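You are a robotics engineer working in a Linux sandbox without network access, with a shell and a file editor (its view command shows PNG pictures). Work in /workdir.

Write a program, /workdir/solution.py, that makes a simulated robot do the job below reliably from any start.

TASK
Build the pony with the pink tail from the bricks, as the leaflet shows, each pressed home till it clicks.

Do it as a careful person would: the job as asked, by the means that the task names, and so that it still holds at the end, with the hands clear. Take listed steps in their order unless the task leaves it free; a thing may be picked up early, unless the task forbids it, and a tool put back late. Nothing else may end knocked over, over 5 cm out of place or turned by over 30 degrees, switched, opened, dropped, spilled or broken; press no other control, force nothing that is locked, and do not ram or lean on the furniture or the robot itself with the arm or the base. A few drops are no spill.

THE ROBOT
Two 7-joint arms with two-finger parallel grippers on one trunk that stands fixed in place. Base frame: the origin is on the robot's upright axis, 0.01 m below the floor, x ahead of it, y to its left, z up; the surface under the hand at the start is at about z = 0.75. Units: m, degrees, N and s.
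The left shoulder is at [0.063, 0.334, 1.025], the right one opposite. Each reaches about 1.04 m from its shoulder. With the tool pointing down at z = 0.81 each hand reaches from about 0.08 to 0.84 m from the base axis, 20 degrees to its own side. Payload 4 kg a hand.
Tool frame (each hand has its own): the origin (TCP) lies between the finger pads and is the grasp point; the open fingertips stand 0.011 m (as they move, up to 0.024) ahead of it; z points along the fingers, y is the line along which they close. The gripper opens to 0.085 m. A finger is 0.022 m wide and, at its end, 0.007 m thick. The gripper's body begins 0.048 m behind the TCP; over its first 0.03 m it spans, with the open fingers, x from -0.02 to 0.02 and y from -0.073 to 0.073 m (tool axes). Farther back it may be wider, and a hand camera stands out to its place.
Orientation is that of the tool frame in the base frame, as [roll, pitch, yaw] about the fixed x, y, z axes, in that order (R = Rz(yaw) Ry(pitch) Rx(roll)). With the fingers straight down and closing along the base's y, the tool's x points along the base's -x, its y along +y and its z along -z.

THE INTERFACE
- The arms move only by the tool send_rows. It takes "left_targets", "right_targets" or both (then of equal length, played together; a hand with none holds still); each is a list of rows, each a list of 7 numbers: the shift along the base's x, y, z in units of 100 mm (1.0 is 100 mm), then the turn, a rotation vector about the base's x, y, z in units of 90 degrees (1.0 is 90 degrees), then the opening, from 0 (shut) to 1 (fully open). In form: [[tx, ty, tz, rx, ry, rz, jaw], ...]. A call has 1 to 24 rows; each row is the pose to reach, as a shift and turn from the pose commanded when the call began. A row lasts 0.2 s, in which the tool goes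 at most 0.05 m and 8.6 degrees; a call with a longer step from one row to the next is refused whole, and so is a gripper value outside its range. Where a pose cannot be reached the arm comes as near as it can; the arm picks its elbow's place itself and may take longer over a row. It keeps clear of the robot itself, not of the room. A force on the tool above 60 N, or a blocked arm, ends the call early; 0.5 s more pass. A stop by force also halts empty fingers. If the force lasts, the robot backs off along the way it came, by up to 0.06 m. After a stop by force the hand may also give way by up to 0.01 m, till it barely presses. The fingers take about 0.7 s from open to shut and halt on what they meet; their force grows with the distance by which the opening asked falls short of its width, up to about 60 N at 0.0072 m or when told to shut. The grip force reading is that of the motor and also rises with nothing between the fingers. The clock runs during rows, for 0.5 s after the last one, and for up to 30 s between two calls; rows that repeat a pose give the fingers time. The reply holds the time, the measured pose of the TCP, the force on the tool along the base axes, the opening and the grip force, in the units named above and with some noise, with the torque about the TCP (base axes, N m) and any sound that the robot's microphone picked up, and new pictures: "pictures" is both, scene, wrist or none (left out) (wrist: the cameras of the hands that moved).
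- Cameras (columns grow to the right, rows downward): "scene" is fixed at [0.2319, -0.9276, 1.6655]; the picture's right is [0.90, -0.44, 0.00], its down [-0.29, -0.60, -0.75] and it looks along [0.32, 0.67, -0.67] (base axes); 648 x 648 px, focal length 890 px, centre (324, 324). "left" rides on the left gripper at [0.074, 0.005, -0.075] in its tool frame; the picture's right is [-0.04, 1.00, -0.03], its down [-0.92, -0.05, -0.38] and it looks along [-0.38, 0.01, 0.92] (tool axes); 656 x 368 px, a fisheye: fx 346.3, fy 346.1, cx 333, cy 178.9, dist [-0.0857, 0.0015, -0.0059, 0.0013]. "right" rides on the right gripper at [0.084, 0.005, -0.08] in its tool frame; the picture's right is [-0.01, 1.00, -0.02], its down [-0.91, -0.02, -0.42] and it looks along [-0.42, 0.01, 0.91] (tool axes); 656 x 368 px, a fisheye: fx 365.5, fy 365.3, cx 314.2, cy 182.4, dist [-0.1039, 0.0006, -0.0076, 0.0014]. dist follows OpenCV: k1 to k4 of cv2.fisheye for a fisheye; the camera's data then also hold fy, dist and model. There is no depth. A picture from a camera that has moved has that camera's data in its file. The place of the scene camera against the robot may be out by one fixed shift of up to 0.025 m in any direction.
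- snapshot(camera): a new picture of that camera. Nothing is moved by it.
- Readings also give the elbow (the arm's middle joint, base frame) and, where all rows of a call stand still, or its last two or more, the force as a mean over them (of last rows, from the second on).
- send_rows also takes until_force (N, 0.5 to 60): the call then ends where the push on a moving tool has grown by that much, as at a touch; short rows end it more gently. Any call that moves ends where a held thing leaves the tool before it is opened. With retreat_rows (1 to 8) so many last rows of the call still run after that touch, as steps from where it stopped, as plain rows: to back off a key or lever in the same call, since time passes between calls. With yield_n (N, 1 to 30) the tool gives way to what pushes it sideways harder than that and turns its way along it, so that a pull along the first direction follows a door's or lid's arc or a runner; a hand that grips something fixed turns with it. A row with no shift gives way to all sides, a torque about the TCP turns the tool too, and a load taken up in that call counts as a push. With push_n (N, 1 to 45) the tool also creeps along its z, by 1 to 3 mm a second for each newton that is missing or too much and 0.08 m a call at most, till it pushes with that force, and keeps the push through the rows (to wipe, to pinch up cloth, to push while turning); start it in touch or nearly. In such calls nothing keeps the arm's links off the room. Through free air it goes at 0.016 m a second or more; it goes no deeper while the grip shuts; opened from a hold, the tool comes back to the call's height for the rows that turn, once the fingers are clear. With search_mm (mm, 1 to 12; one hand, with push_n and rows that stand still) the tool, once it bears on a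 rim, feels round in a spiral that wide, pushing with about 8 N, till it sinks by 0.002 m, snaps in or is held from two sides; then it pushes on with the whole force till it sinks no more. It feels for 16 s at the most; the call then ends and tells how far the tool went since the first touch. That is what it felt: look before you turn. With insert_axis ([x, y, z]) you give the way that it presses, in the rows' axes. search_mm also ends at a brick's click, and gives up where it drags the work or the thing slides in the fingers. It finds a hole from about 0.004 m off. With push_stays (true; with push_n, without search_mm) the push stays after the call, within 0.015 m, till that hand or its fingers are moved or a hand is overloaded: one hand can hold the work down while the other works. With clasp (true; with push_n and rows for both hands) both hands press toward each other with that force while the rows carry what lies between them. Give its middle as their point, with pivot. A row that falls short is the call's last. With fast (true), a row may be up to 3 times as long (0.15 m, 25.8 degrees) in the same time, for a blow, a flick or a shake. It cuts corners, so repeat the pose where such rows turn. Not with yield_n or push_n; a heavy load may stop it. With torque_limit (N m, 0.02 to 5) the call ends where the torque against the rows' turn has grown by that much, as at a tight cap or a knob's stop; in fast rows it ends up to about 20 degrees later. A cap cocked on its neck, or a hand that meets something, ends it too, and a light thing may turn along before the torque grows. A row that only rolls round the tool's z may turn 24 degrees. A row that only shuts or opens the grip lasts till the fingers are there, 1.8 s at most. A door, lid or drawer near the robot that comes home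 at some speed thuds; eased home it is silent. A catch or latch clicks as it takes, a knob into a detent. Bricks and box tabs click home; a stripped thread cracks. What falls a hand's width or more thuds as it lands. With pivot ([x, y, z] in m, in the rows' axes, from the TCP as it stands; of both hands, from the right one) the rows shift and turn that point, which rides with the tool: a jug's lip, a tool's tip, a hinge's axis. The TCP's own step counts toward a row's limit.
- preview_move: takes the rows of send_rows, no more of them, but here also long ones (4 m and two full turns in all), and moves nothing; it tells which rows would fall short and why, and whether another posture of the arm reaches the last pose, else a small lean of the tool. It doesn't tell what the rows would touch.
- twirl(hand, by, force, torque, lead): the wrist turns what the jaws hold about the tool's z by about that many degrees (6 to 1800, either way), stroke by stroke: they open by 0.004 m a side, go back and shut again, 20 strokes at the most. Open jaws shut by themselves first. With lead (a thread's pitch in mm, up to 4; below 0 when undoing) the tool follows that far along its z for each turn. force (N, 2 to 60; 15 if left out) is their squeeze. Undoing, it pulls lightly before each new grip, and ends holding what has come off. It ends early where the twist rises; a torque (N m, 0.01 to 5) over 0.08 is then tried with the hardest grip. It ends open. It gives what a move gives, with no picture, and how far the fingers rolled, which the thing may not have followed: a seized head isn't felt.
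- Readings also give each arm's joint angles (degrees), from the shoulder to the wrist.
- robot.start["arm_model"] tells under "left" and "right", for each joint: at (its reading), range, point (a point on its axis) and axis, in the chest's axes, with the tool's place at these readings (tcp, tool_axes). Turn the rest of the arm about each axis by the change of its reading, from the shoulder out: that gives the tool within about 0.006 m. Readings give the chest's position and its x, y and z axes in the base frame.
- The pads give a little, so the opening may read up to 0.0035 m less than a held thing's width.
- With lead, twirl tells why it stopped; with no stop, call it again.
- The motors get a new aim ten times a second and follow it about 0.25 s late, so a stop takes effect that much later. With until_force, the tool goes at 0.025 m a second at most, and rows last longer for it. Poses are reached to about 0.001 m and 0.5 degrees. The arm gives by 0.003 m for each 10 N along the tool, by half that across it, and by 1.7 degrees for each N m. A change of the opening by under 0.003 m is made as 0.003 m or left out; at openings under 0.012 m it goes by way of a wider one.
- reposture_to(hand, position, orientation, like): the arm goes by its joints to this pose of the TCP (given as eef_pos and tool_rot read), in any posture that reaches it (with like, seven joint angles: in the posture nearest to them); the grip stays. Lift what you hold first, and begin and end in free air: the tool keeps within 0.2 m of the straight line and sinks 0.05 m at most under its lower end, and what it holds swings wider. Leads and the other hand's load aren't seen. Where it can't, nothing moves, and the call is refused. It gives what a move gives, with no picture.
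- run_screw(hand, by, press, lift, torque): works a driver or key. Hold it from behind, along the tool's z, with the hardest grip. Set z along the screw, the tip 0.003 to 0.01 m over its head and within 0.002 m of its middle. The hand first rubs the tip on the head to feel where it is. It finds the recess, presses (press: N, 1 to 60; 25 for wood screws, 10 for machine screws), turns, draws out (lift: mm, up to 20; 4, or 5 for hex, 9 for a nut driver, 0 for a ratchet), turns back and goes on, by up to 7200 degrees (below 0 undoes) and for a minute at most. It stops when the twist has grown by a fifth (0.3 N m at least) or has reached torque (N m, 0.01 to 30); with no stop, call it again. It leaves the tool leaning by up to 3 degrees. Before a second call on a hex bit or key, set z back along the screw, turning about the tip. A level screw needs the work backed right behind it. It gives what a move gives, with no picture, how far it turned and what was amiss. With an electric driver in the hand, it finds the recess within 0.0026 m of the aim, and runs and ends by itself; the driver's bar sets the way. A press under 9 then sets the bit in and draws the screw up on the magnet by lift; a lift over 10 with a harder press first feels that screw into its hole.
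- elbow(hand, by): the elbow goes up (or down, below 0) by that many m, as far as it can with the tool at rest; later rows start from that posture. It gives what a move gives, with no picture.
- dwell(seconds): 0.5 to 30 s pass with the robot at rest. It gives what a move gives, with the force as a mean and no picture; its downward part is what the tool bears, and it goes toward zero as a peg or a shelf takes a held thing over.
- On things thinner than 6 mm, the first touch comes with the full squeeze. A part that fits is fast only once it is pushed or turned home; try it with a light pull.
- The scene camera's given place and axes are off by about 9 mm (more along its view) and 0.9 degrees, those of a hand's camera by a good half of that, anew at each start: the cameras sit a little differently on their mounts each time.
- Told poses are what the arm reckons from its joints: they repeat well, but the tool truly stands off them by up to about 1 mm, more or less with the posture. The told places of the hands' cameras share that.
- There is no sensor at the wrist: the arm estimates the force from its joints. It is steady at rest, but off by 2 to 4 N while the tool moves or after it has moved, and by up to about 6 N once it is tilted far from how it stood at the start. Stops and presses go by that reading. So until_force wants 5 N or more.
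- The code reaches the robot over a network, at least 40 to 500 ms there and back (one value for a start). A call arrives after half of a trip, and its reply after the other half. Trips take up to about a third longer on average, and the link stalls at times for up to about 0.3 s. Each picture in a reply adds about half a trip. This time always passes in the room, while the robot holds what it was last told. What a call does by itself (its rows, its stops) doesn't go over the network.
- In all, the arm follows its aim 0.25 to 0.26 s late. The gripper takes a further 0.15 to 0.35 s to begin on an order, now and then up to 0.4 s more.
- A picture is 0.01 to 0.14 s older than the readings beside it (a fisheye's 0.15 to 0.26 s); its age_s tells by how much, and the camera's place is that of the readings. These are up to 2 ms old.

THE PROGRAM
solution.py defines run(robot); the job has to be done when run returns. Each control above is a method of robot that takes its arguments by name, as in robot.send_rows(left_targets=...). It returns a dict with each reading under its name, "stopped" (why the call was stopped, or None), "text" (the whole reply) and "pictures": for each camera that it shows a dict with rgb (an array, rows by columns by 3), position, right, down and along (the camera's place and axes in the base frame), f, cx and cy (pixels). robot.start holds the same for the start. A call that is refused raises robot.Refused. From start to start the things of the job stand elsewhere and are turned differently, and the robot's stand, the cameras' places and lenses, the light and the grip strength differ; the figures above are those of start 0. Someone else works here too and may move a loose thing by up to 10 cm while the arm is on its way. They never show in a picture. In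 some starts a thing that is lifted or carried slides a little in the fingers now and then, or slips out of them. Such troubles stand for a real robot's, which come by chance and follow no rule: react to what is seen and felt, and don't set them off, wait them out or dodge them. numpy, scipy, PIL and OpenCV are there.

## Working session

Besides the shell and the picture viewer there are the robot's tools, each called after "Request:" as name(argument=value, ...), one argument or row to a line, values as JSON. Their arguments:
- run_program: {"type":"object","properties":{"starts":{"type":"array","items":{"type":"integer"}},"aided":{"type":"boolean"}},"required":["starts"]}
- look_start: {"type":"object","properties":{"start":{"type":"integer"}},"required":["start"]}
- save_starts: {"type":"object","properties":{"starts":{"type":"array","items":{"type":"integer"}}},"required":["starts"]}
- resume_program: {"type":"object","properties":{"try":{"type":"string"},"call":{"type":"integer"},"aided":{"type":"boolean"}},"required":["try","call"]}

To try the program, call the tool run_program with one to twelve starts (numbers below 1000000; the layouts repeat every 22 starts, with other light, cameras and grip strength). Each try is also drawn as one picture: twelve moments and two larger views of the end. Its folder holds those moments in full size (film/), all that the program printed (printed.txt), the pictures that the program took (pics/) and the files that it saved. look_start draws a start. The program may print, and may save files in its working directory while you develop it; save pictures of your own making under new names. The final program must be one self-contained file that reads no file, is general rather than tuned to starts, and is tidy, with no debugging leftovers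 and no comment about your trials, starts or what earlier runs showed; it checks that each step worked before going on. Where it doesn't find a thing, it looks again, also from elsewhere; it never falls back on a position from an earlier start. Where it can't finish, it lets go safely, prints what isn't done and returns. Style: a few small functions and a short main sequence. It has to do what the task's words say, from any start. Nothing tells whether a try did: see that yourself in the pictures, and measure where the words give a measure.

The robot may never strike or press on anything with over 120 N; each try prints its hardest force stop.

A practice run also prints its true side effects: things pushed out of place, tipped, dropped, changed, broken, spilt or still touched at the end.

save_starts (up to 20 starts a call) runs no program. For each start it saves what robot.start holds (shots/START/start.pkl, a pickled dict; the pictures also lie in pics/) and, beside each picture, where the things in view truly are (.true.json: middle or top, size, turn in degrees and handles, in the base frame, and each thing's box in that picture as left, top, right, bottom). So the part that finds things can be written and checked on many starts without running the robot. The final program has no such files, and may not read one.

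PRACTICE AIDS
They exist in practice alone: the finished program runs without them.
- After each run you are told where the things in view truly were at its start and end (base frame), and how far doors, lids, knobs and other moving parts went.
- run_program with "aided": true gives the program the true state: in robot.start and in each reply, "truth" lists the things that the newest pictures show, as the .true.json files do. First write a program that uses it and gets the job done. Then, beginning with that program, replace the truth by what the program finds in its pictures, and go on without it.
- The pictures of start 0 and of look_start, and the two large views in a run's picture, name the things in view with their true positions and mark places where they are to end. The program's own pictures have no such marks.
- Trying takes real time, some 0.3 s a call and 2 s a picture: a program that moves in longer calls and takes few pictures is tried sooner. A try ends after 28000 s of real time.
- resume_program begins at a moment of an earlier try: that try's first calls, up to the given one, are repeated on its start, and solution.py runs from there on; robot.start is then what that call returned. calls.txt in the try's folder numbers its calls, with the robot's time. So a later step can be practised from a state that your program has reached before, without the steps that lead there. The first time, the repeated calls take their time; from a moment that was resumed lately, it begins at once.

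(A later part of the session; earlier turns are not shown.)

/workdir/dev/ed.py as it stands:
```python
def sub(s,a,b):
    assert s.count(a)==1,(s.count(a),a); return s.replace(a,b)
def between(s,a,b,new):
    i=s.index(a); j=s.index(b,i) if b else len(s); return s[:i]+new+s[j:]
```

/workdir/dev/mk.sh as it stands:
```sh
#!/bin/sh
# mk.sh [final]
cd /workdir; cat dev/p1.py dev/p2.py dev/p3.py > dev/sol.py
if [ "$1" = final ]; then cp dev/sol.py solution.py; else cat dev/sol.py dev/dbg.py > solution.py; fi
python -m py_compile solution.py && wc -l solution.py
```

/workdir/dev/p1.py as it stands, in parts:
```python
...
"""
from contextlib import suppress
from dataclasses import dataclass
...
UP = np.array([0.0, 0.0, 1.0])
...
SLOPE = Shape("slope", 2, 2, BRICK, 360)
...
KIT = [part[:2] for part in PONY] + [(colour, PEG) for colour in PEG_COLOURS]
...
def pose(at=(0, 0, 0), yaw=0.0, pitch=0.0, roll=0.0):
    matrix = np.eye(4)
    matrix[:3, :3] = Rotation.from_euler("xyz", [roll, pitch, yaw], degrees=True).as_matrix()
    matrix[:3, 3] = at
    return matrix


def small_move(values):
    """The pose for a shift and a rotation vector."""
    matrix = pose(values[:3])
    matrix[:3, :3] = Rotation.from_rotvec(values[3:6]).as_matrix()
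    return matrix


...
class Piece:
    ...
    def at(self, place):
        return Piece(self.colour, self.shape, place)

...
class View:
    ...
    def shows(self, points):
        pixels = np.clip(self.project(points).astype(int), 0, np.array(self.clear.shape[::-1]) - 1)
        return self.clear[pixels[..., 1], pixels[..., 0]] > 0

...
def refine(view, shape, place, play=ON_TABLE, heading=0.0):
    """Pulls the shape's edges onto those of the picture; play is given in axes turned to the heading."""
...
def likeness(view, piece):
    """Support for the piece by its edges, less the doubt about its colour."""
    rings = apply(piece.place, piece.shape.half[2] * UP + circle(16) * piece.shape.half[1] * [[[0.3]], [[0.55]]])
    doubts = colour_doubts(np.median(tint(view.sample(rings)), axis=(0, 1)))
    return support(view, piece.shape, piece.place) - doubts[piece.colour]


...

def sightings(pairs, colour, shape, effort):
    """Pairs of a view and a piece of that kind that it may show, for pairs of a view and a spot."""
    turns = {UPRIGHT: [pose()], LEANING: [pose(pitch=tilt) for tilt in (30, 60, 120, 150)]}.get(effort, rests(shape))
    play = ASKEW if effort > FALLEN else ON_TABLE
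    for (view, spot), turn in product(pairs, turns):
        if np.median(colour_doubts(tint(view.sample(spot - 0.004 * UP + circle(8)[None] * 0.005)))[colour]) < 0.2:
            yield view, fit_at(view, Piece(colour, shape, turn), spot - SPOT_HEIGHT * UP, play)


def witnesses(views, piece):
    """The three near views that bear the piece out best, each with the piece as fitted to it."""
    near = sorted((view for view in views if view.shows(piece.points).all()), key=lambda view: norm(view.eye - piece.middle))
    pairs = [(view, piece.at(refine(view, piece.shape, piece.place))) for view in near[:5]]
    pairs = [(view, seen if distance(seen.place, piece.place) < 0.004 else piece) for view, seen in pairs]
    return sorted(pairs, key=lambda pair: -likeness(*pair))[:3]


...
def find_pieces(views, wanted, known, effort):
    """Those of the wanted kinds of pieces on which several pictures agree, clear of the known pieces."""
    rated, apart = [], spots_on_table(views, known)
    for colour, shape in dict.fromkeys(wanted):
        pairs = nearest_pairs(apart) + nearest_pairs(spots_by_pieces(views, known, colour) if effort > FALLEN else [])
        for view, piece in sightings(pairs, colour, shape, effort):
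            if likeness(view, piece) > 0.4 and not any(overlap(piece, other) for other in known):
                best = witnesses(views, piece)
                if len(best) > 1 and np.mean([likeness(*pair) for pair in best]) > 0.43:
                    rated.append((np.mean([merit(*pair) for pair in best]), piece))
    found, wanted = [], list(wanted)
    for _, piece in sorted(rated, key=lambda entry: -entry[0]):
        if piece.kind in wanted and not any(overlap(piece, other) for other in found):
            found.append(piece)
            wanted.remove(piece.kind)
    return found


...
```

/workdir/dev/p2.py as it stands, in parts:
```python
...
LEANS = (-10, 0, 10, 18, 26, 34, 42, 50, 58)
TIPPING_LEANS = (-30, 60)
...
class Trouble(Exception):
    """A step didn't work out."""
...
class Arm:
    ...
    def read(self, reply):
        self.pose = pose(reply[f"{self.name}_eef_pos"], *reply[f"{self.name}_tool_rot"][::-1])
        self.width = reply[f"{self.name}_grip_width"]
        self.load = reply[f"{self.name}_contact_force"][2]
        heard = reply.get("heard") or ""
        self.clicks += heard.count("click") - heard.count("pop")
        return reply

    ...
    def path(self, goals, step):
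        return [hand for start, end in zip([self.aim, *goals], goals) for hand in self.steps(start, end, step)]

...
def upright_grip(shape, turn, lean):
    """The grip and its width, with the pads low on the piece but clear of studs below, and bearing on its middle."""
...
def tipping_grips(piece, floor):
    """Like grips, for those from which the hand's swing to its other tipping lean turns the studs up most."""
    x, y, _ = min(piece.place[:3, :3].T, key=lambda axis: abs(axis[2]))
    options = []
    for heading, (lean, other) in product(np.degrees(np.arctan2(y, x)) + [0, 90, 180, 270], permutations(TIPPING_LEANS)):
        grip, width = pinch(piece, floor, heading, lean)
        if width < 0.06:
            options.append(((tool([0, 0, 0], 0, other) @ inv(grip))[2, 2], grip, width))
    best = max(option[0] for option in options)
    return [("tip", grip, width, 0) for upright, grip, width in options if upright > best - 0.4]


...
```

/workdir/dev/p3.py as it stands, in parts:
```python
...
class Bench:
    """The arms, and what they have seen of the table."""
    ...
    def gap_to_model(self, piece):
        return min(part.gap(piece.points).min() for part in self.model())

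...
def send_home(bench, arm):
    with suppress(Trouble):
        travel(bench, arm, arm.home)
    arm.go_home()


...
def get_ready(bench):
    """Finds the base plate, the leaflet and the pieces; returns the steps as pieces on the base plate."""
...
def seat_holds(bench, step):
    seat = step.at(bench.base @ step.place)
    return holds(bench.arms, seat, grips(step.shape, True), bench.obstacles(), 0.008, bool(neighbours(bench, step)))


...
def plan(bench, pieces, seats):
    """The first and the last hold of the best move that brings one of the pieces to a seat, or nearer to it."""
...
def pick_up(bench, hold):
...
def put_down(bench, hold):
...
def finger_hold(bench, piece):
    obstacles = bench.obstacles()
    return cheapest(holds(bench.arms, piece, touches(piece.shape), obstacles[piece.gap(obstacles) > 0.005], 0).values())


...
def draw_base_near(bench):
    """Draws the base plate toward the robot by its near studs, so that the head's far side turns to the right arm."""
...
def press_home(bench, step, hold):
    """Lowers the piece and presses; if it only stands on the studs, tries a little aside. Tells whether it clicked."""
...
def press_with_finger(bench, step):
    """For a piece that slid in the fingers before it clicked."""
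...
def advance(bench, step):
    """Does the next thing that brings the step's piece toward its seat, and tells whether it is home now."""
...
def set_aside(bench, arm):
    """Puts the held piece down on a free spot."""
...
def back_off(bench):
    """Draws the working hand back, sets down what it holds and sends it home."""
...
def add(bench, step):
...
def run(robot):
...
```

```bash
cd /workdir && sed -n 1,330p dev/p3.py
```

```text
# ---------------------------------------------------------------- what is where

class Bench:
    """The arms, and what they have seen of the table."""

    def __init__(self, robot):
        self.arms = [Arm(robot, "left"), Arm(robot, "right")]
        self.base = pose([0.68, 0, 0.745], -90)  # a first guess, till it is seen
        self.built = []  # poses in the base plate's frame
        self.loose = []
        self.vacated = []
        self.leaflet = np.empty((0, 3))
        self.focus = self.base[:3, 3]  # where a hand was last at work

    @property
    def table(self):
        return self.base[2, 3]

    def model(self):
        return [Piece("green", BASE, self.base)] + [piece.at(self.base @ piece.place) for piece in self.built]

    def obstacles(self, without=None):
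        """Points on the leaflet and on the pieces, and over the other things to the right of them all."""
        edge = min((spot[1] for spot in self.vacated + [piece.middle for piece in self.loose]), default=-1) - 0.085
        others = lattice([0.5, edge - 0.1, self.table + 0.04], [1.0, edge, self.table + 0.12], 0.03)
        pieces = [piece.points for piece in self.model() + self.loose if piece is not without]
        return np.vstack([self.leaflet, others, *pieces])

    def floor(self, piece, without):
        """The height of what the piece lies on."""
        points = self.obstacles(without) - piece.foot
        under = points[(norm(points[:, :2], axis=1) < 0.02) & (points[:, 2] < 0.006)]
        return (under + piece.foot)[:, 2].max(initial=self.table)

    def gap_to_model(self, piece):
        return min(part.gap(piece.points).min() for part in self.model())

    def stands(self, piece):
        return piece.place[2, 2] > 0.9995 and abs(piece.place[2, 3] - self.table) < 0.002

    def missing(self):
        kinds = list(KIT)
        for piece in self.built + self.loose + [arm.held for arm in self.arms if arm.held]:
            kinds.remove(piece.kind)
        return kinds


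def travel(bench, arm, goal):
    """Sends the other arm home, then takes this hand to the goal by a short way that leaves room."""
    for other in bench.arms:
        if other is not arm and distance(other.pose, other.home) > 0.02 and goal is not arm.home:
            send_home(bench, other)
    obstacles = bench.obstacles()

    def cost(way):
        path = arm.path(way, 0.02)
        gaps = np.array([room(hand, max(arm.opening, arm.width), obstacles) for hand in path])
        if arm.held:
            gaps = np.minimum(gaps, [arm.held.at(hand @ arm.held.place).gap(obstacles).min() for hand in path])
        return len(path) + np.sum((np.maximum(0.03 - gaps, 0) / 0.008) ** 4)

    def raised(hand, level, farthest):
        return arm.within_reach(shifted(hand, [min(0, farthest - hand[0, 3]), 0, max(0, level - hand[2, 3])]))

    arm.move(*min(([raised(arm.aim, bench.table + height, farthest), raised(goal, bench.table + height, farthest), goal]
                   for height in (0.085, 0.11, 0.17, 0.23, 0.28) for farthest in (1.0, 0.7)), key=cost))


def send_home(bench, arm):
    with suppress(Trouble):
        travel(bench, arm, arm.home)
    arm.go_home()


def view_from(bench, arm, goal):
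    travel(bench, arm, arm.within_reach(goal))
    if not arm.held and arm.opening < FULL_OPENING:
        arm.set_opening(FULL_OPENING)
    return arm.look(arm.bodies() + [bench.leaflet[bench.leaflet[:, 2] > bench.table + 0.03]])


def see_base(bench, arm, view, guess, play=ON_TABLE):
    """Updates the base plate's pose if the view shows it near the guess."""
    view.hide(arm.bodies() + [apply(guess, piece.points) for piece in bench.built])
    place = fit_base(view, guess, play)
    if place is not None:
        bench.base = pose([*place[:2, 3], bench.table if play is ON_TABLE else place[2, 3]], yaw_of(place))
    return place


def spot_base(bench, arm, view, play):
    """Like see_base, wherever the view has the base plate."""
    for guess in base_guesses(view, bench.table):
        yaw = yaw_of(bench.base) + wrap(yaw_of(guess) - yaw_of(bench.base), 180)
        middle = view.on_level(view.project(guess[:3, 3]), bench.table) if play is ON_TABLE else guess[:3, 3]
        place = see_base(bench, arm, view, pose(middle, yaw), play)
        if place is not None:
            return place
    return see_base(bench, arm, view, bench.base) if bench.built else None


def find_base(bench, arm, play=ON_TABLE):
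    for ahead, aside in [(-0.06, 0), (0, 0.1), (0, -0.1), (-0.14, 0.08), (-0.14, -0.08), (0.03, 0)]:
        view = view_from(bench, arm, tool(bench.base[:3, 3] + [ahead, aside, 0.24], 0, 24))
        if spot_base(bench, arm, view, play) is not None:
            return
    raise Trouble("the base plate wasn't found")


def calibrate(bench, arm):
    """Finds how the hand's camera truly sits, by looking at the base plate from several sides."""
    sightings = []
    find_base(bench, arm, ANYHOW)
    for heading, tilt, away in 3 * [(-90, 40, 0.19), (-45, 55, 0.21), (-35, 15, 0.17), (0, 30, 0.24), (20, 50, 0.2)]:
        view = view_from(bench, arm, arm.aimed_at(bench.base[:3, 3], heading * arm.side, tilt, away))
        place = spot_base(bench, arm, view, ANYHOW)
        if place is None:
            find_base(bench, arm, ANYHOW)
            continue
        sightings.append((view.told, place))
        if len(sightings) >= 5:
            mount, base, misfit = solve_mount(sightings[-5:])
            if misfit < 0.002:
                arm.mount, bench.base = mount, base
                return base[2, 3]
    raise Trouble(f"the {arm.name} camera's pictures of the base plate don't agree")


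def look_down(bench, arm, x, y):
    return view_from(bench, arm, tool([x, y, bench.table + 0.21], 0, 24 if x < 0.75 else 32))


def look_over_table(bench, ahead, aside):
    return [look_down(bench, bench.arms[y < 0], x + ahead, y + aside * np.sign(y))
            for y in (0.3, 0.1, -0.1, -0.3) for x in (0.52, 0.64, 0.76)[::1 if y in (0.3, -0.1) else -1]]


def look_around(bench, spot):
    middle = np.clip([spot[0] - 0.04, spot[1]], [0.52, -0.4], [0.76, 0.4])
    return [look_down(bench, bench.arms[int(spot[1] < 0)], x, y)
            for x, y in middle + [(-0.05, 0.06), (0.04, 0.06), (0.04, -0.06), (-0.05, -0.06)]]


def take_stock(bench, views, efforts):
    """Forgets the loose pieces that the views don't bear out, and looks for the missing ones."""
    bench.loose = [piece for piece in bench.loose if all(likeness(*pair) > 0.35 for pair in witnesses(views, piece)[:1])]
    for effort in efforts:
        if bench.missing():
            bench.loose += find_pieces(views, bench.missing(), bench.model() + bench.loose, effort)


def survey(bench, views, efforts):
    """Looks over the table, from other places each time, while a piece is missing."""
    for offset in [(0, 0), (-0.07, 0.1), (0.04, -0.09)]:
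        if bench.missing():
            views = views + look_over_table(bench, *offset)
            take_stock(bench, views, efforts)


def read_leaflet(bench):
    """Notes where the leaflet stands, and returns the colours that it gives for PEG_PLACES."""
    arm, found = bench.arms[1], []
    for ahead, aside in [(-0.02, -0.12), (-0.08, -0.22), (-0.02, 0), (-0.12, -0.05), (0.02, -0.25)]:
        view = view_from(bench, arm, tool(bench.base[:3, 3] + [ahead, aside, 0.21], 0, 55))
        found += panels(view, bench.table)
        if found:
            break
    else:
        raise Trouble("the leaflet's picture from above wasn't found")
    bench.leaflet = leaflet_points(found[0][1])
    for heading in (-8, 8):
        found += panels(view_from(bench, arm, arm.aimed_at(found[0][1].mean(axis=0), heading, 58, 0.24)), bench.table)
    bench.leaflet = leaflet_points(max(found, key=lambda panel: panel[0])[1])
    return peg_colours(found)


def get_ready(bench):
    """Finds the base plate, the leaflet and the pieces; returns the steps as pieces on the base plate."""
    for arm in bench.arms:
        arm.go_home()
    bench.base[2, 3] = np.mean([calibrate(bench, arm) for arm in bench.arms])
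    parts = PONY + [(colour, PEG, *place) for colour, place in zip(read_leaflet(bench), PEG_PLACES)]
    survey(bench, [], [UPRIGHT])
    return [Piece(colour, shape, pose([(col - 4.5) * PITCH, (row - 2.5) * PITCH, (level + 1) * PLATE]))
            for colour, shape, col, row, level in parts]


# ---------------------------------------------------------------- planning a move

def free_spots(bench, without=None):
    """Roomy places on the table among those where the pieces lay."""
    points = bench.obstacles(without)[:, :2]
    spots = bench.vacated + ([without.middle] if without else [])
    spots = spots + [(a + b) / 2 for a, b in combinations(spots + [piece.middle for piece in bench.loose], 2)]
    chosen = []
    for spot in sorted(spots, key=lambda spot: abs(spot[0] - 0.6) + 0.3 * abs(spot[1])):
        if norm(points - spot[:2], axis=1).min() > 0.055 and all(norm((spot - other)[:2]) > 0.1 for other in chosen):
            chosen.append(np.array([*spot[:2], bench.table]))
    return chosen[:4]


def neighbours(bench, step):
    """The built pieces that the step's piece has to slide down along, from tail to head."""
    beside = [piece for piece in bench.built if piece.gap(step.middle) < step.shape.half[0] + 0.002
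              and piece.place[2, 3] + piece.shape.height > step.place[2, 3] + 0.001]
    return sorted(beside, key=lambda piece: piece.middle[0])


def seat_holds(bench, step):
    seat = step.at(bench.base @ step.place)
    return holds(bench.arms, seat, grips(step.shape, True), bench.obstacles(), 0.008, bool(neighbours(bench, step)))


def first_holds(bench, piece, without):
    """The holds for taking a piece that stands, or for tipping one that has fallen over."""
    if piece.place[2, 2] < 0.6:
        choices = tipping_grips(piece, bench.floor(piece, without))
    else:
        choices = grips(piece.shape) if bench.stands(piece) else []
    return holds(bench.arms, piece, choices, bench.obstacles(without))


def table_holds(bench, arm, held, width, tilt, without=None):
    """The holds that bring a piece, given in the tool frame, down on a free spot with the hand at that tilt."""
    hand, obstacles = tool([0, 0, 0], 0, tilt), bench.obstacles(without)
    piece, grip = held.at(hand @ held.place), [("down", inv(held.place), width, 0)]
    lift = max(0, piece.foot[2] - apply(hand, [[-PAD, 0, fingertip(width)], [PAD, 0, fingertip(width)]])[:, 2].min())
    return [hold for spot, yaw in product(free_spots(bench, without), range(0, 360, 30))
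            for hold in holds([arm], piece.set_on(spot + lift * UP, yaw), grip, obstacles).values()]


def detours(bench, first, seats):
    """Cost, first hold and last hold of the moves that put the piece down in a handier pose."""
    tilt = sum(TIPPING_LEANS) - tilt_of(first.hand) if first.kind == "tip" else tilt_of(first.hand)
    for last in table_holds(bench, first.arm, first.piece.at(inv(first.grip)), first.width, tilt, first.piece):
        nexts = first_holds(bench, last.piece, first.piece)
        rest = [cheapest_move(nexts, seats)[0]] + [hold.cost for hold in nexts.values() if hold.kind == "tip"]
        yield first.cost + last.cost + 3 + min(*rest, 10 if first.kind == "tip" else 30), first, last


def plan(bench, pieces, seats):
    """The first and the last hold of the best move that brings one of the pieces to a seat, or nearer to it."""
    starts = [first_holds(bench, piece, piece) for piece in pieces]
    moves = [cheapest_move(options, seats) for options in starts]
    if all(move[0] > 12 for move in moves):
        for piece, options in zip(pieces, starts):
            options |= holds(bench.arms, piece, pinches(piece, bench.floor(piece, piece)), bench.obstacles(piece))
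            for arm in bench.arms:
                first = cheapest(hold for hold in options.values() if hold.arm is arm)
                moves += detours(bench, first, seats) if first else []
    return min(moves, key=lambda move: move[0])[1:]


# ---------------------------------------------------------------- handling a piece

def withdraw(hold, part=1.0):
    arm = hold.arm
    arm.move(shifted(arm.aim, 0.01 * UP), shifted(arm.aim, part * hold.back), step=0.01)


def look_closely(bench, piece, view):
    """The piece's exact pose, if it lies as it was thought to."""
    guesses = [piece.set_on(piece.foot, turn).place for turn in (0, -7, 7)]
    piece = piece.at(fit(view, piece.shape, guesses, 0.008))
    rival = max((fit_at(view, piece.at(turn), piece.foot) for turn in rests(piece.shape)), key=lambda p: merit(view, p))
    if merit(view, rival) > max(merit(view, piece), 0) + 0.01 and norm(turn_between(piece.place, rival.place)) > 10:
        bench.loose.append(rival)
        raise Trouble(f"the {piece} lies differently")
    if support(view, piece.shape, piece.place) < (0.5 if bench.stands(piece) else 0.25):
        raise Trouble(f"the {piece} is no longer where it was")
    return piece.place


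def pick_up(bench, hold):
    arm, piece = hold.arm, hold.piece
    arm.opening = hold.width + 0.014
    travel(bench, arm, hold.hover)
    bench.loose.remove(piece)
    hand = look_closely(bench, piece, arm.look()) @ hold.grip
    arm.move(shifted(hand, 0.6 * hold.back))
    arm.move(hand, step=0.005, until_force=12)
    arm.set_opening(piece.shape.height + STUD_HEIGHT - 0.001 if endwise(hold.grip) else 0)
    if arm.width < 0.004 or abs(arm.width - hold.width) > (0.025 if hold.kind == "pinch" else 0.003):
        arm.set_opening(hold.width + 0.014)
        raise Trouble(f"the fingers missed the {piece}")
    arm.held = piece.at(inv(hold.grip))
    bench.vacated.append(piece.middle)
    withdraw(hold, 0.6)


def let_go(hold, spare):
    hold.arm.held = None
    hold.arm.set_opening(hold.arm.width + spare)
    withdraw(hold)


def put_down(bench, hold):
    travel(bench, hold.arm, hold.hover)
    hold.arm.send(hold.arm.path([shifted(hold.hand, 0.01 * UP), hold.hand], 0.005), until_force=10)
    let_go(hold, 0.014)
    bench.focus = hold.piece.middle
    if bench.stands(hold.piece):
        bench.loose.append(hold.piece)


def finger_hold(bench, piece):
    obstacles = bench.obstacles()
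    return cheapest(holds(bench.arms, piece, touches(piece.shape), obstacles[piece.gap(obstacles) > 0.005], 0).values())


def put_finger_on(bench, piece):
    """Sets the shut fingertips on top of a piece of the model."""
    hold = finger_hold(bench, piece)
    if not hold:
        raise Trouble(f"no finger gets at the {piece}")
    hold.arm.opening, hold.arm.clicks = 0, 0
    travel(bench, hold.arm, hold.hover)
    before = bench.base
    if see_base(bench, hold.arm, hold.arm.look(), before) is None:
        raise Trouble("the base plate is no longer where it was")
    hold.arm.move(bench.base @ inv(before) @ hold.hand, step=0.005, until_force=10)
    return hold


def draw_base_near(bench):
    """Draws the base plate toward the robot by its near studs, so that the head's far side turns to the right arm."""
    along = np.clip(round((yaw_of(bench.base) + 115) / 6), -4, 4) * PITCH
    hold = put_finger_on(bench, Piece("green", FLAT, bench.base @ pose([along, -2 * PITCH, 0])))
```

```bash
cd /workdir && sed -n 331,800p dev/p3.py
```

```text
    pull = -0.03 * bench.base[:3, 1]
    hold.arm.send(hold.arm.path([shifted(hold.arm.aim, part * pull - 0.006 * UP) for part in (0, 1)], 0.003))
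    withdraw(hold)
    bench.base = shifted(bench.base, pull / 2)
    find_base(bench, hold.arm)


def see_held(arm, view):
    """Updates the held piece's pose in the fingers."""
    shape = arm.held.shape
    play = (0.01, 0.003, 0.001, 0.003, 0.01, 0.1 if shape is ROUND else 0.01)
    place = refine(view, shape, search(view, shape, [arm.pose @ arm.held.place], 0.008)[0], play, arm.heading(arm.pose))
    if support(view, shape, place) < 0.3:
        raise Trouble(f"the {arm.held} sits badly in the fingers")
    arm.held = arm.held.at(inv(arm.pose) @ place)


def seated_hand(bench, arm, step):
    """Looks at the held piece and the base plate; returns the hand's pose with the piece home."""
    view = arm.look()
    see_held(arm, view)
    if see_base(bench, arm, view, bench.base) is None:
        raise Trouble("the base plate is no longer where it was")
    seat, now = bench.base @ step.place, arm.pose @ arm.held.place
    turn = yaw_of(now) - yaw_of(seat)
    return seat @ pose(yaw=turn - wrap(turn, step.shape.period or 1e-6)) @ inv(arm.held.place)


def way_down(bench, step):
    """Offsets from the seat along which the piece goes down; the first is clear of its neighbours.

    It closes up to a neighbour only below that one's edge. Between two, it brushes the taller to miss the other.
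    """
    beside = neighbours(bench, step)
    if not beside:
        return np.outer([0.0085, 0.001], UP)
    away = bench.base[:3, :3] @ unit((step.middle - beside[-1].middle) * [1, 1, 0])
    low = min(7.5, 1000 * beside[0].shape.height - 1.6)
    offsets = [(2, 18), (-2.3, 17), (-2.3, 9)] if len(beside) > 1 else [(2, 8.5), (2, low), (-0.3, low - 0.2)]
    return np.array([*offsets, (-0.3, 1)]) @ [away, UP] / 1000


def has_caught(bench, arm, step):
    """Raises the piece a little; if the model comes along, sets it back and says so."""
    down = arm.aim
    arm.move(shifted(down, 0.007 * UP))
    view = arm.look(arm.bodies() + [piece.points for piece in bench.model()[1:]])
    place = fit(view, BASE, [bench.base, shifted(bench.base, 0.006 * UP)], 0.007, ANYHOW)
    caught = ((place - bench.base) @ step.place)[2, 3] > 0.0035
    if caught:
        arm.move(down)
    return caught


def press_home(bench, step, hold):
    """Lowers the piece and presses; if it only stands on the studs, tries a little aside. Tells whether it clicked."""
    arm, offsets = hold.arm, way_down(bench, step)
    force, probe = {PEG: (21, 7), BEAM: (33, 17)}.get(step.shape, (26, 13))
    travel(bench, arm, hold.hover)
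    hand = seated_hand(bench, arm, step)
    arm.move(shifted(hand, offsets[0] * [1, 1, 0] + hold.back))
    for count in range(18):
        arm.move(shifted(hand, offsets[0]), step=0.005, until_force=10)
        nudge = pose(yaw=45 + 137.5 * count)[:3, 0] * 0.00055 * np.sqrt(count % 9)
        hand, arm.clicks = shifted(seated_hand(bench, arm, step), nudge), 0
        arm.send(arm.path([shifted(hand, offset) for offset in offsets], 0.002))
        sunk = arm.press(force, probe)
        if arm.clicks > 0 or has_caught(bench, arm, step):
            if arm.clicks <= 0 and sunk < 0.002:
                arm.press(force)
            bench.built.append(step)
            let_go(hold, 0.009)
            return arm.clicks > 0
        if sunk > 0.002:
            break
    raise Trouble(f"the {step} doesn't go onto its studs")


def press_with_finger(bench, step):
    """For a piece that slid in the fingers before it clicked."""
    for _ in range(2):
        hold = put_finger_on(bench, step.at(bench.base @ step.place))
        hold.arm.press(42)
        withdraw(hold)
        if hold.arm.clicks > 0:
            return True
    bench.built.remove(step)
    bench.loose.append(step.at(shifted(bench.base @ step.place, STUD_HEIGHT * UP)))
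    raise Trouble(f"the {step} isn't on its studs")


# ---------------------------------------------------------------- the job

def advance(bench, step):
    """Does the next thing that brings the step's piece toward its seat, and tells whether it is home now."""
    far = bench.base[0, 3] > 0.6
    if step in bench.built:
        if far and not finger_hold(bench, step.at(bench.base @ step.place)):
            return draw_base_near(bench)
        return press_with_finger(bench, step)
    strays = [piece for piece in bench.loose if bench.gap_to_model(piece) < 0.008]
    pieces = strays[:1] or [piece for piece in bench.loose if piece.kind == step.kind]
    seats = {} if strays else seat_holds(bench, step)
    first, last = plan(bench, pieces, seats)
    awkward = not strays and all(hold.cost > 9 for hold in seats.values())
    if far and (awkward or (not first and bench.gap_to_model(pieces[0]) < 0.06)):
        return draw_base_near(bench)
    if not first:
        bench.loose.remove(pieces[0])
        raise Trouble(f"no hand gets at the {pieces[0]}")
    pick_up(bench, first)
    if last.kind != "down":
        return press_home(bench, step, last)
    put_down(bench, last)
    if first.kind == "tip":
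        send_home(bench, first.arm)


def set_aside(bench, arm):
    """Puts the held piece down on a free spot."""
    tilt = tilt_of(inv(arm.held.place) if arm.held.place[2, 2] < -0.4 else arm.aim)
    with suppress(Trouble):
        find_base(bench, arm)
    hold = arm.held and cheapest(table_holds(bench, arm, arm.held, arm.width, tilt))
    if not hold:
        raise Trouble("a piece couldn't be put down")
    put_down(bench, hold)


def back_off(bench):
    """Draws the working hand back, sets down what it holds and sends it home."""
    for arm in bench.arms:
        if distance(arm.pose, arm.home) < 0.02 and not arm.held:
            continue
        bench.focus = apply(arm.pose, 0.03 * UP)
        if not arm.held and arm.width > arm.opening + 0.004:
            arm.set_opening(min(arm.width + 0.009, FULL_OPENING))
        try:
            arm.move(arm.within_reach(shifted(arm.aim, 0.03 * UP - 0.02 * arm.aim[:3, 2])), step=0.01)
            if arm.held:
                set_aside(bench, arm)
        finally:
            send_home(bench, arm)


def recover(bench):
    """Backs off and looks again, first where the hand was and then, while a piece is missing, everywhere."""
    back_off(bench)
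    find_base(bench, bench.arms[int(bench.focus[1] < 0)])
    views = look_around(bench, bench.focus)
    take_stock(bench, views, [FALLEN])
    survey(bench, views, [FALLEN, PERCHED, LEANING])


def add(bench, step):
    upset = False
    for _ in range(18):
        try:
            if upset or step.kind in bench.missing():
                recover(bench)
            upset = False
            if step not in bench.built and all(piece.kind != step.kind for piece in bench.loose):
                break
            if advance(bench, step):
                return
        except Trouble as trouble:
            print(f"Trying again: {trouble}.")
            upset = True
    raise Trouble(f"the {step} " + ("wasn't found" if step.kind in bench.missing() else "couldn't be pressed home"))


def run(robot):
    bench = Bench(robot)
    try:
        for step in get_ready(bench):
            add(bench, step)
    except Trouble as trouble:
        print(f"The pony isn't finished: {trouble}. {len(KIT) - len(bench.built)} pieces are not on.")
    with suppress(Trouble):
        back_off(bench)
```

```bash
cd /workdir && ls dev && awk 'length > 120 {print FILENAME":"FNR": "$0}' dev/p1.py dev/p2.py dev/p3.py; cat dev/ed.py; cat dev/dbg.py; python -m pyflakes dev/sol.py 2>&1 | head
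```

```text
base.py
calls.py
cmd.py
common.py
dbg.py
e1.py
e2.py
e3.py
e4.py
e5.py
e6.py
ed.py
fallen.py
fix4.pkl
hand0.py
leaf0.py
mk.sh
mkexp.py
mklay.py
mont.py
p1.py
p1_old.py
p1_v2.py
p1_v3.py
p1_v4.py
p2.py
p2_v1.py
p2_v2.py
p2_v3.py
p2_v4.py
p3.py
p3_v1.py
p3_v2.py
p3_v3.py
p3_v4.py
pecks.py
perch.py
pp.py
presses.py
sol.py
summ.py
t1.py
t_bias.py
t_cal.py
t_close.py
t_clut.py
t_corner.py
t_det.py
t_det2.py
t_det3.py
t_det4.py
t_fall.py
t_fall2.py
t_hp.py
t_leaf.py
t_lift.py
t_map.py
t_peg.py
t_perch.py
t_pk.py
t_plan.py
t_rad.py
t_sup.py
t_tile.py
t_turn.py
t_view.py
v.py
vis0.py
dev/p1.py:549:     near = sorted((view for view in views if view.shows(piece.points).all()), key=lambda view: norm(view.eye - piece.middle))
dev/p2.py:149:         swing = pose(self.shoulder) @ small_move([0, 0, 0, *np.cross(UP, out) * 0.004 / (out @ out)]) @ pose(-self.shoulder)
dev/p2.py:224:     return [((turn % (shape.period or 1), lean), *upright_grip(shape, turn, lean), 5 * (shape is SLOPE and turn % 180 > 0))
dev/p2.py:240:     tip = [x + np.sign(lean) * (min(length / 2 + 0.002, 0.015) - ahead), y, floor + max(0.001, height / 2 - 0.016) + rise]
dev/p2.py:261:     for heading, (lean, other) in product(np.degrees(np.arctan2(y, x)) + [0, 90, 180, 270], permutations(TIPPING_LEANS)):
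dev/p3.py:148:     bench.loose = [piece for piece in bench.loose if all(likeness(*pair) > 0.35 for pair in witnesses(views, piece)[:1])]
def sub(s,a,b):
    assert s.count(a)==1,(s.count(a),a); return s.replace(a,b)
def between(s,a,b,new):
    i=s.index(a); j=s.index(b,i) if b else len(s); return s[:i]+new+s[j:]


# ---------------------------------------------------------------- DEV ONLY
import pickle, traceback, time
LOG = open('log.txt', 'w'); PICS = []; CALLS = []; LAST = {}
def log(*a): print(*a, file=LOG, flush=True)
def mm(v, n=1): return np.round(np.array(v) * 1000, n).tolist()
def eul(m): return np.round(Rotation.from_matrix(m[:3, :3]).as_euler('xyz', degrees=True), 1).tolist()
class Spy:
    def __init__(s, r): s.r = r; s.start = r.start; s.Refused = r.Refused; s.n = 0
    def __getattr__(s, name):
        def call(**kw):
            r = getattr(s.r, name)(**kw); s.n += 1; LAST['n'] = s.n
            h = kw.get('hand') or ('left' if 'left_targets' in kw else 'right')
            if h + '_eef_pos' not in r: return r
            o = {k: v for k, v in kw.items() if k in ('until_force', 'push_n', 'pictures')}
            log(f"   #{s.n} t{r['clock']} {name[:4]} {h[0]} {o} p{mm(r[h+'_eef_pos'])} F{r[h+'_contact_force']} w{r[h+'_grip_width']} j{[round(j) for j in r[h+'_joint angles']]} ez{r[h+'_elbow'][2]:.2f}", 'HEARD ' + r['heard'] if r.get('heard') else '', 'STOP ' + r['stopped'][:110] if r['stopped'] else {k: str(v)[:130] for k, v in r.items() if not k.startswith(('left', 'right', 'chest', 'stop')) and k not in ('text', 'pictures', 'truth', 'clock', 'heard')} or '')
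            CALLS.append((s.n, name, kw, {k: v for k, v in r.items() if k not in ('pictures', 'text', 'truth')}))
            for p in (r.get('pictures') or {}).values():
                PICS.append(dict({k: v for k, v in p.items() if k != 'rgb'}, n=s.n, hand=h, tcp=pose(r[h+'_eef_pos'], *r[h+'_tool_rot'][::-1]), width=r[h+'_grip_width'], truth=r.get('truth')))
            return r
        return call
def spy(name, before=None, after=None):
    f = globals()[name]
    def g(*a, **k):
        c = before(*a, **k) if before else None
        r = f(*a, **k)
        if after: after(r, c, *a, **k)
        return r
    globals()[name] = g
def note(*a): PICS[-1].setdefault('fits', []).append(a)
def hs(h): return f"{h.arm.name} {h.kind if isinstance(h.kind, str) else ''} az{h.arm.heading(h.hand):.0f} tilt{tilt_of(h.hand):.0f} reach{norm(h.arm.to_wrist(h.hand)):.3f} cost{h.cost:.1f} at{mm(h.piece.foot,0)} up{h.piece.place[2,2]:.2f}"
spy('plan', lambda *a: time.time(), lambda r, c, b, *a: log('NOPLAN') if not r[0] else log('PLAN', len(b.built), r[0].piece, '|', hs(r[0]), '->', hs(r[1]), 'REGRASP' if r[1].kind == 'down' else 'final', round(time.time() - c), 's'))
spy('solve_mount', after=lambda r, c, s: log('MOUNT', mm(r[0][:3, 3]), mm(r[1][:3, 3]), round(yaw_of(r[1]), 1), mm(r[2])))
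spy('peg_colours', after=lambda r, c, f: log('PEGS', ''.join(c[0] for c in r), len(f)))
spy('find_pieces', lambda *a: time.time(), lambda r, c, v, w, k, e: log('FIND effort', e, len(v), 'views', round(time.time() - c), 's', len(r), 'of', len(w), [f"{p} {mm(p.foot, 0)} {p.place[2, :3].round(1)} {[round(float(likeness(*q)), 2) for q in witnesses(v, p)]}" for p in r] if e else ''))
def _held(r, c, arm, view, *a):
    w = arm.held.at(arm.pose @ arm.held.place); note(w.shape.name, w.place, view.pose)
    log('  held', mm(arm.held.place[:3, 3]), 'change', mm((arm.held.place - c)[:3, 3]), np.round(turn_between(c, arm.held.place), 1), 'like %.2f' % likeness(view, w))
spy('see_held', lambda arm, *a: arm.held.place, _held)
def _base(r, c, view, guess, play):
    note(BASE.name, guess if r is None else r, view.pose)
    log('  base', 'NONE sup %.2f' % support(view, BASE, refine(view, BASE, guess)) if r is None else f"{mm(r[:3, 3])} {yaw_of(r):.2f} change {mm((r - guess)[:3, 3])} sup {support(view, BASE, r):.2f}", 'seen %.2f' % view.shows(apply(guess, body_points(BASE))).mean())
spy('fit_base', after=_base)
spy('seated_hand', after=lambda r, c, *a: log('  seat', *mm(r[:3, 3])))
spy('put_finger_on', after=lambda r, c, b, p: log('FINGER', p, hs(r)))
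_press = Arm.press
def press(s, *f):
    log('  press'); r = _press(s, *f); log('  pressed'); return r
Arm.press = press
_look = Arm.look
def look(s, *a):
    v = _look(s, *a); PICS[-1]['mount'] = s.mount; return v
Arm.look = look
_init = Trouble.__init__
Trouble.__init__ = lambda s, *a: (log('TROUBLE', *a), _init(s, *a))[1]
_run = run
def run(robot):
    t = time.time()
    try: _run(Spy(robot))
    except BaseException: log('CRASH', traceback.format_exc())
    log('END', round(time.time() - t), 's', len(PICS), 'pics')
    pickle.dump((robot.start.get('arm_model'), CALLS), open('calls.pkl', 'wb'))
    pickle.dump(PICS, open('meta.pkl', 'wb'))
python3.13: No module named pyflakes
```

```bash
cd /workdir && ls; ls -d */029_* | head -3; ls $(ls -d */029_start50)
```

```text
__pycache__
data
dev
m.png
m1.png
pics
runs
shots
solution.py
start0
v
runs/029_start42
runs/029_start43
runs/029_start47
calls.pkl
calls.txt
film
film.png
log.txt
meta.pkl
pics
printed.txt
solution.py
```

```bash
cd /workdir && for i in 1 2 3; do cp dev/p$i.py dev/p${i}_v5.py; done && cat > /tmp/tidy.py <<'EOF'
import sys; sys.path.insert(0,'dev')
from ed import sub, between
s=open('dev/p1.py').read()
s=sub(s,'''    near = sorted((view for view in views if view.shows(piece.points).all()), key=lambda view: norm(view.eye - piece.middle))
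    pairs = [(view, piece.at(refine(view, piece.shape, piece.place))) for view in near[:5]]''',
'''    showing = [view for view in views if view.shows(piece.points).all()]
    near = sorted(showing, key=lambda view: norm(view.eye - piece.middle))[:5]
    pairs = [(view, piece.at(refine(view, piece.shape, piece.place))) for view in near]''')
s=sub(s,'from contextlib import suppress','from collections import Counter\nfrom contextlib import suppress')
s=sub(s,'def sightings(pairs, colour, shape, effort):','def candidates(pairs, colour, shape, effort):')
s=sub(s,'for view, piece in sightings(pairs, colour, shape, effort):','for view, piece in candidates(pairs, colour, shape, effort):')
open('dev/p1.py','w').write(s)

s=open('dev/p2.py').read()
s=sub(s,'''        swing = pose(self.shoulder) @ small_move([0, 0, 0, *np.cross(UP, out) * 0.004 / (out @ out)]) @ pose(-self.shoulder)
''','''        dip = small_move([0, 0, 0, *np.cross(UP, out) * 0.004 / (out @ out)])
        swing = pose(self.shoulder) @ dip @ pose(-self.shoulder)
''')
s=sub(s,'''    return [((turn % (shape.period or 1), lean), *upright_grip(shape, turn, lean), 5 * (shape is SLOPE and turn % 180 > 0))
            for turn in turns for lean in LEANS]''',
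'''    return [((turn % (shape.period or 1), lean), *upright_grip(shape, turn, lean),
             5 * (shape is SLOPE and turn % 180 > 0)) for turn in turns for lean in LEANS]''')
s=sub(s,'''    tip = [x + np.sign(lean) * (min(length / 2 + 0.002, 0.015) - ahead), y, floor + max(0.001, height / 2 - 0.016) + rise]
''','''    x += np.sign(lean) * (min(length / 2 + 0.002, 0.015) - ahead)
    tip = [x, y, floor + max(0.001, height / 2 - 0.016) + rise]
''')
s=sub(s,'''    options = []
    for heading, (lean, other) in product(np.degrees(np.arctan2(y, x)) + [0, 90, 180, 270], permutations(TIPPING_LEANS)):
''','''    headings, options = np.degrees(np.arctan2(y, x)) + [0, 90, 180, 270], []
    for heading, (lean, other) in product(headings, permutations(TIPPING_LEANS)):
''')
open('dev/p2.py','w').write(s)

s=open('dev/p3.py').read()
s=sub(s,'''    bench.loose = [piece for piece in bench.loose if all(likeness(*pair) > 0.35 for pair in witnesses(views, piece)[:1])]
''','''    bench.loose = [piece for piece in bench.loose
                   if all(likeness(*pair) > 0.35 for pair in witnesses(views, piece)[:1])]
''')
s=between(s,'def advance(bench, step):','def set_aside(','''def advance(bench, step):
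    """Does the next thing that brings the step's piece toward its seat, and tells whether it is home now."""
    far = bench.base[0, 3] > 0.6
    if step in bench.built:
        if not far or finger_hold(bench, step.at(bench.base @ step.place)):
            return press_with_finger(bench, step)
        draw_base_near(bench)
        return False
    strays = [piece for piece in bench.loose if bench.gap_to_model(piece) < 0.008]
    pieces = strays[:1] or [piece for piece in bench.loose if piece.kind == step.kind]
    seats = {} if strays else seat_holds(bench, step)
    first, last = plan(bench, pieces, seats)
    awkward = not strays and all(hold.cost > 9 for hold in seats.values())
    if far and (awkward or (not first and bench.gap_to_model(pieces[0]) < 0.06)):
        draw_base_near(bench)
        return False
    if not first:
        bench.loose.remove(pieces[0])
        raise Trouble(f"no hand gets at the {pieces[0]}")
    pick_up(bench, first)
    if last.kind != "down":
        return press_home(bench, step, last)
    put_down(bench, last)
    if first.kind == "tip":
        send_home(bench, first.arm)
    return False


''')
s=sub(s,'''def add(bench, step):
''','''def add(bench, step):
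    """Works at one step of the leaflet till its piece has clicked home."""
''')
s=between(s,'def run(robot):',None,'''def run(robot):
    bench = Bench(robot)
    try:
        for step in get_ready(bench):
            add(bench, step)
        print("The pony is built: every piece has clicked home.")
    except Trouble as trouble:
        left = Counter(KIT) - Counter(piece.kind for piece in bench.built)
        names = ", ".join(f"{colour} {shape.name}" for colour, shape in left.elements())
        print(f"The pony isn't finished: {trouble}. Still to go on: {names or 'nothing else'}.")
    with suppress(Trouble):
        back_off(bench)
''')
open('dev/p3.py','w').write(s)
EOF
python /tmp/tidy.py && grep -n "sightings" dev/p1.py dev/p2.py dev/p3.py dev/dbg.py; awk 'length > 120 {print FILENAME":"FNR": "$0}' dev/p1.py dev/p2.py dev/p3.py; sh dev/mk.sh final; python - <<'EOF'
import ast,re
src=open('/workdir/solution.py').read(); t=ast.parse(src)
names=[]
for n in t.body:
    if isinstance(n,(ast.FunctionDef,ast.ClassDef)):
        names.append(n.name)
        if isinstance(n,ast.ClassDef): names+=[m.name for m in n.body if isinstance(m,ast.FunctionDef)]
    elif isinstance(n,ast.Assign):
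        names+=[x.id for tg in n.targets for x in ast.walk(tg) if isinstance(x,ast.Name)]
    elif isinstance(n,(ast.Import,ast.ImportFrom)): names+=[a.asname or a.name for a in n.names]
print('unused:',[n for n in names if len(re.findall(r'\b'+n+r'\b',src))<2])
print(re.findall(r'truth|open\(|pickle|trial|debug',src))
EOF
```

```text
dev/p1.py:460:def solve_mount(sightings):
dev/p1.py:464:        seen = [told @ mount @ inv(told) @ place for told, place in sightings]
dev/p1.py:470:    last = sightings[-1][1]
dev/p1.py:610:    """The colours for PEG_PLACES that fit the sightings of the picture from above best."""
dev/p3.py:114:    sightings = []
dev/p3.py:122:        sightings.append((view.told, place))
dev/p3.py:123:        if len(sightings) >= 5:
dev/p3.py:124:            mount, base, misfit = solve_mount(sightings[-5:])
1437 solution.py
unused: ['__str__']
[]
```

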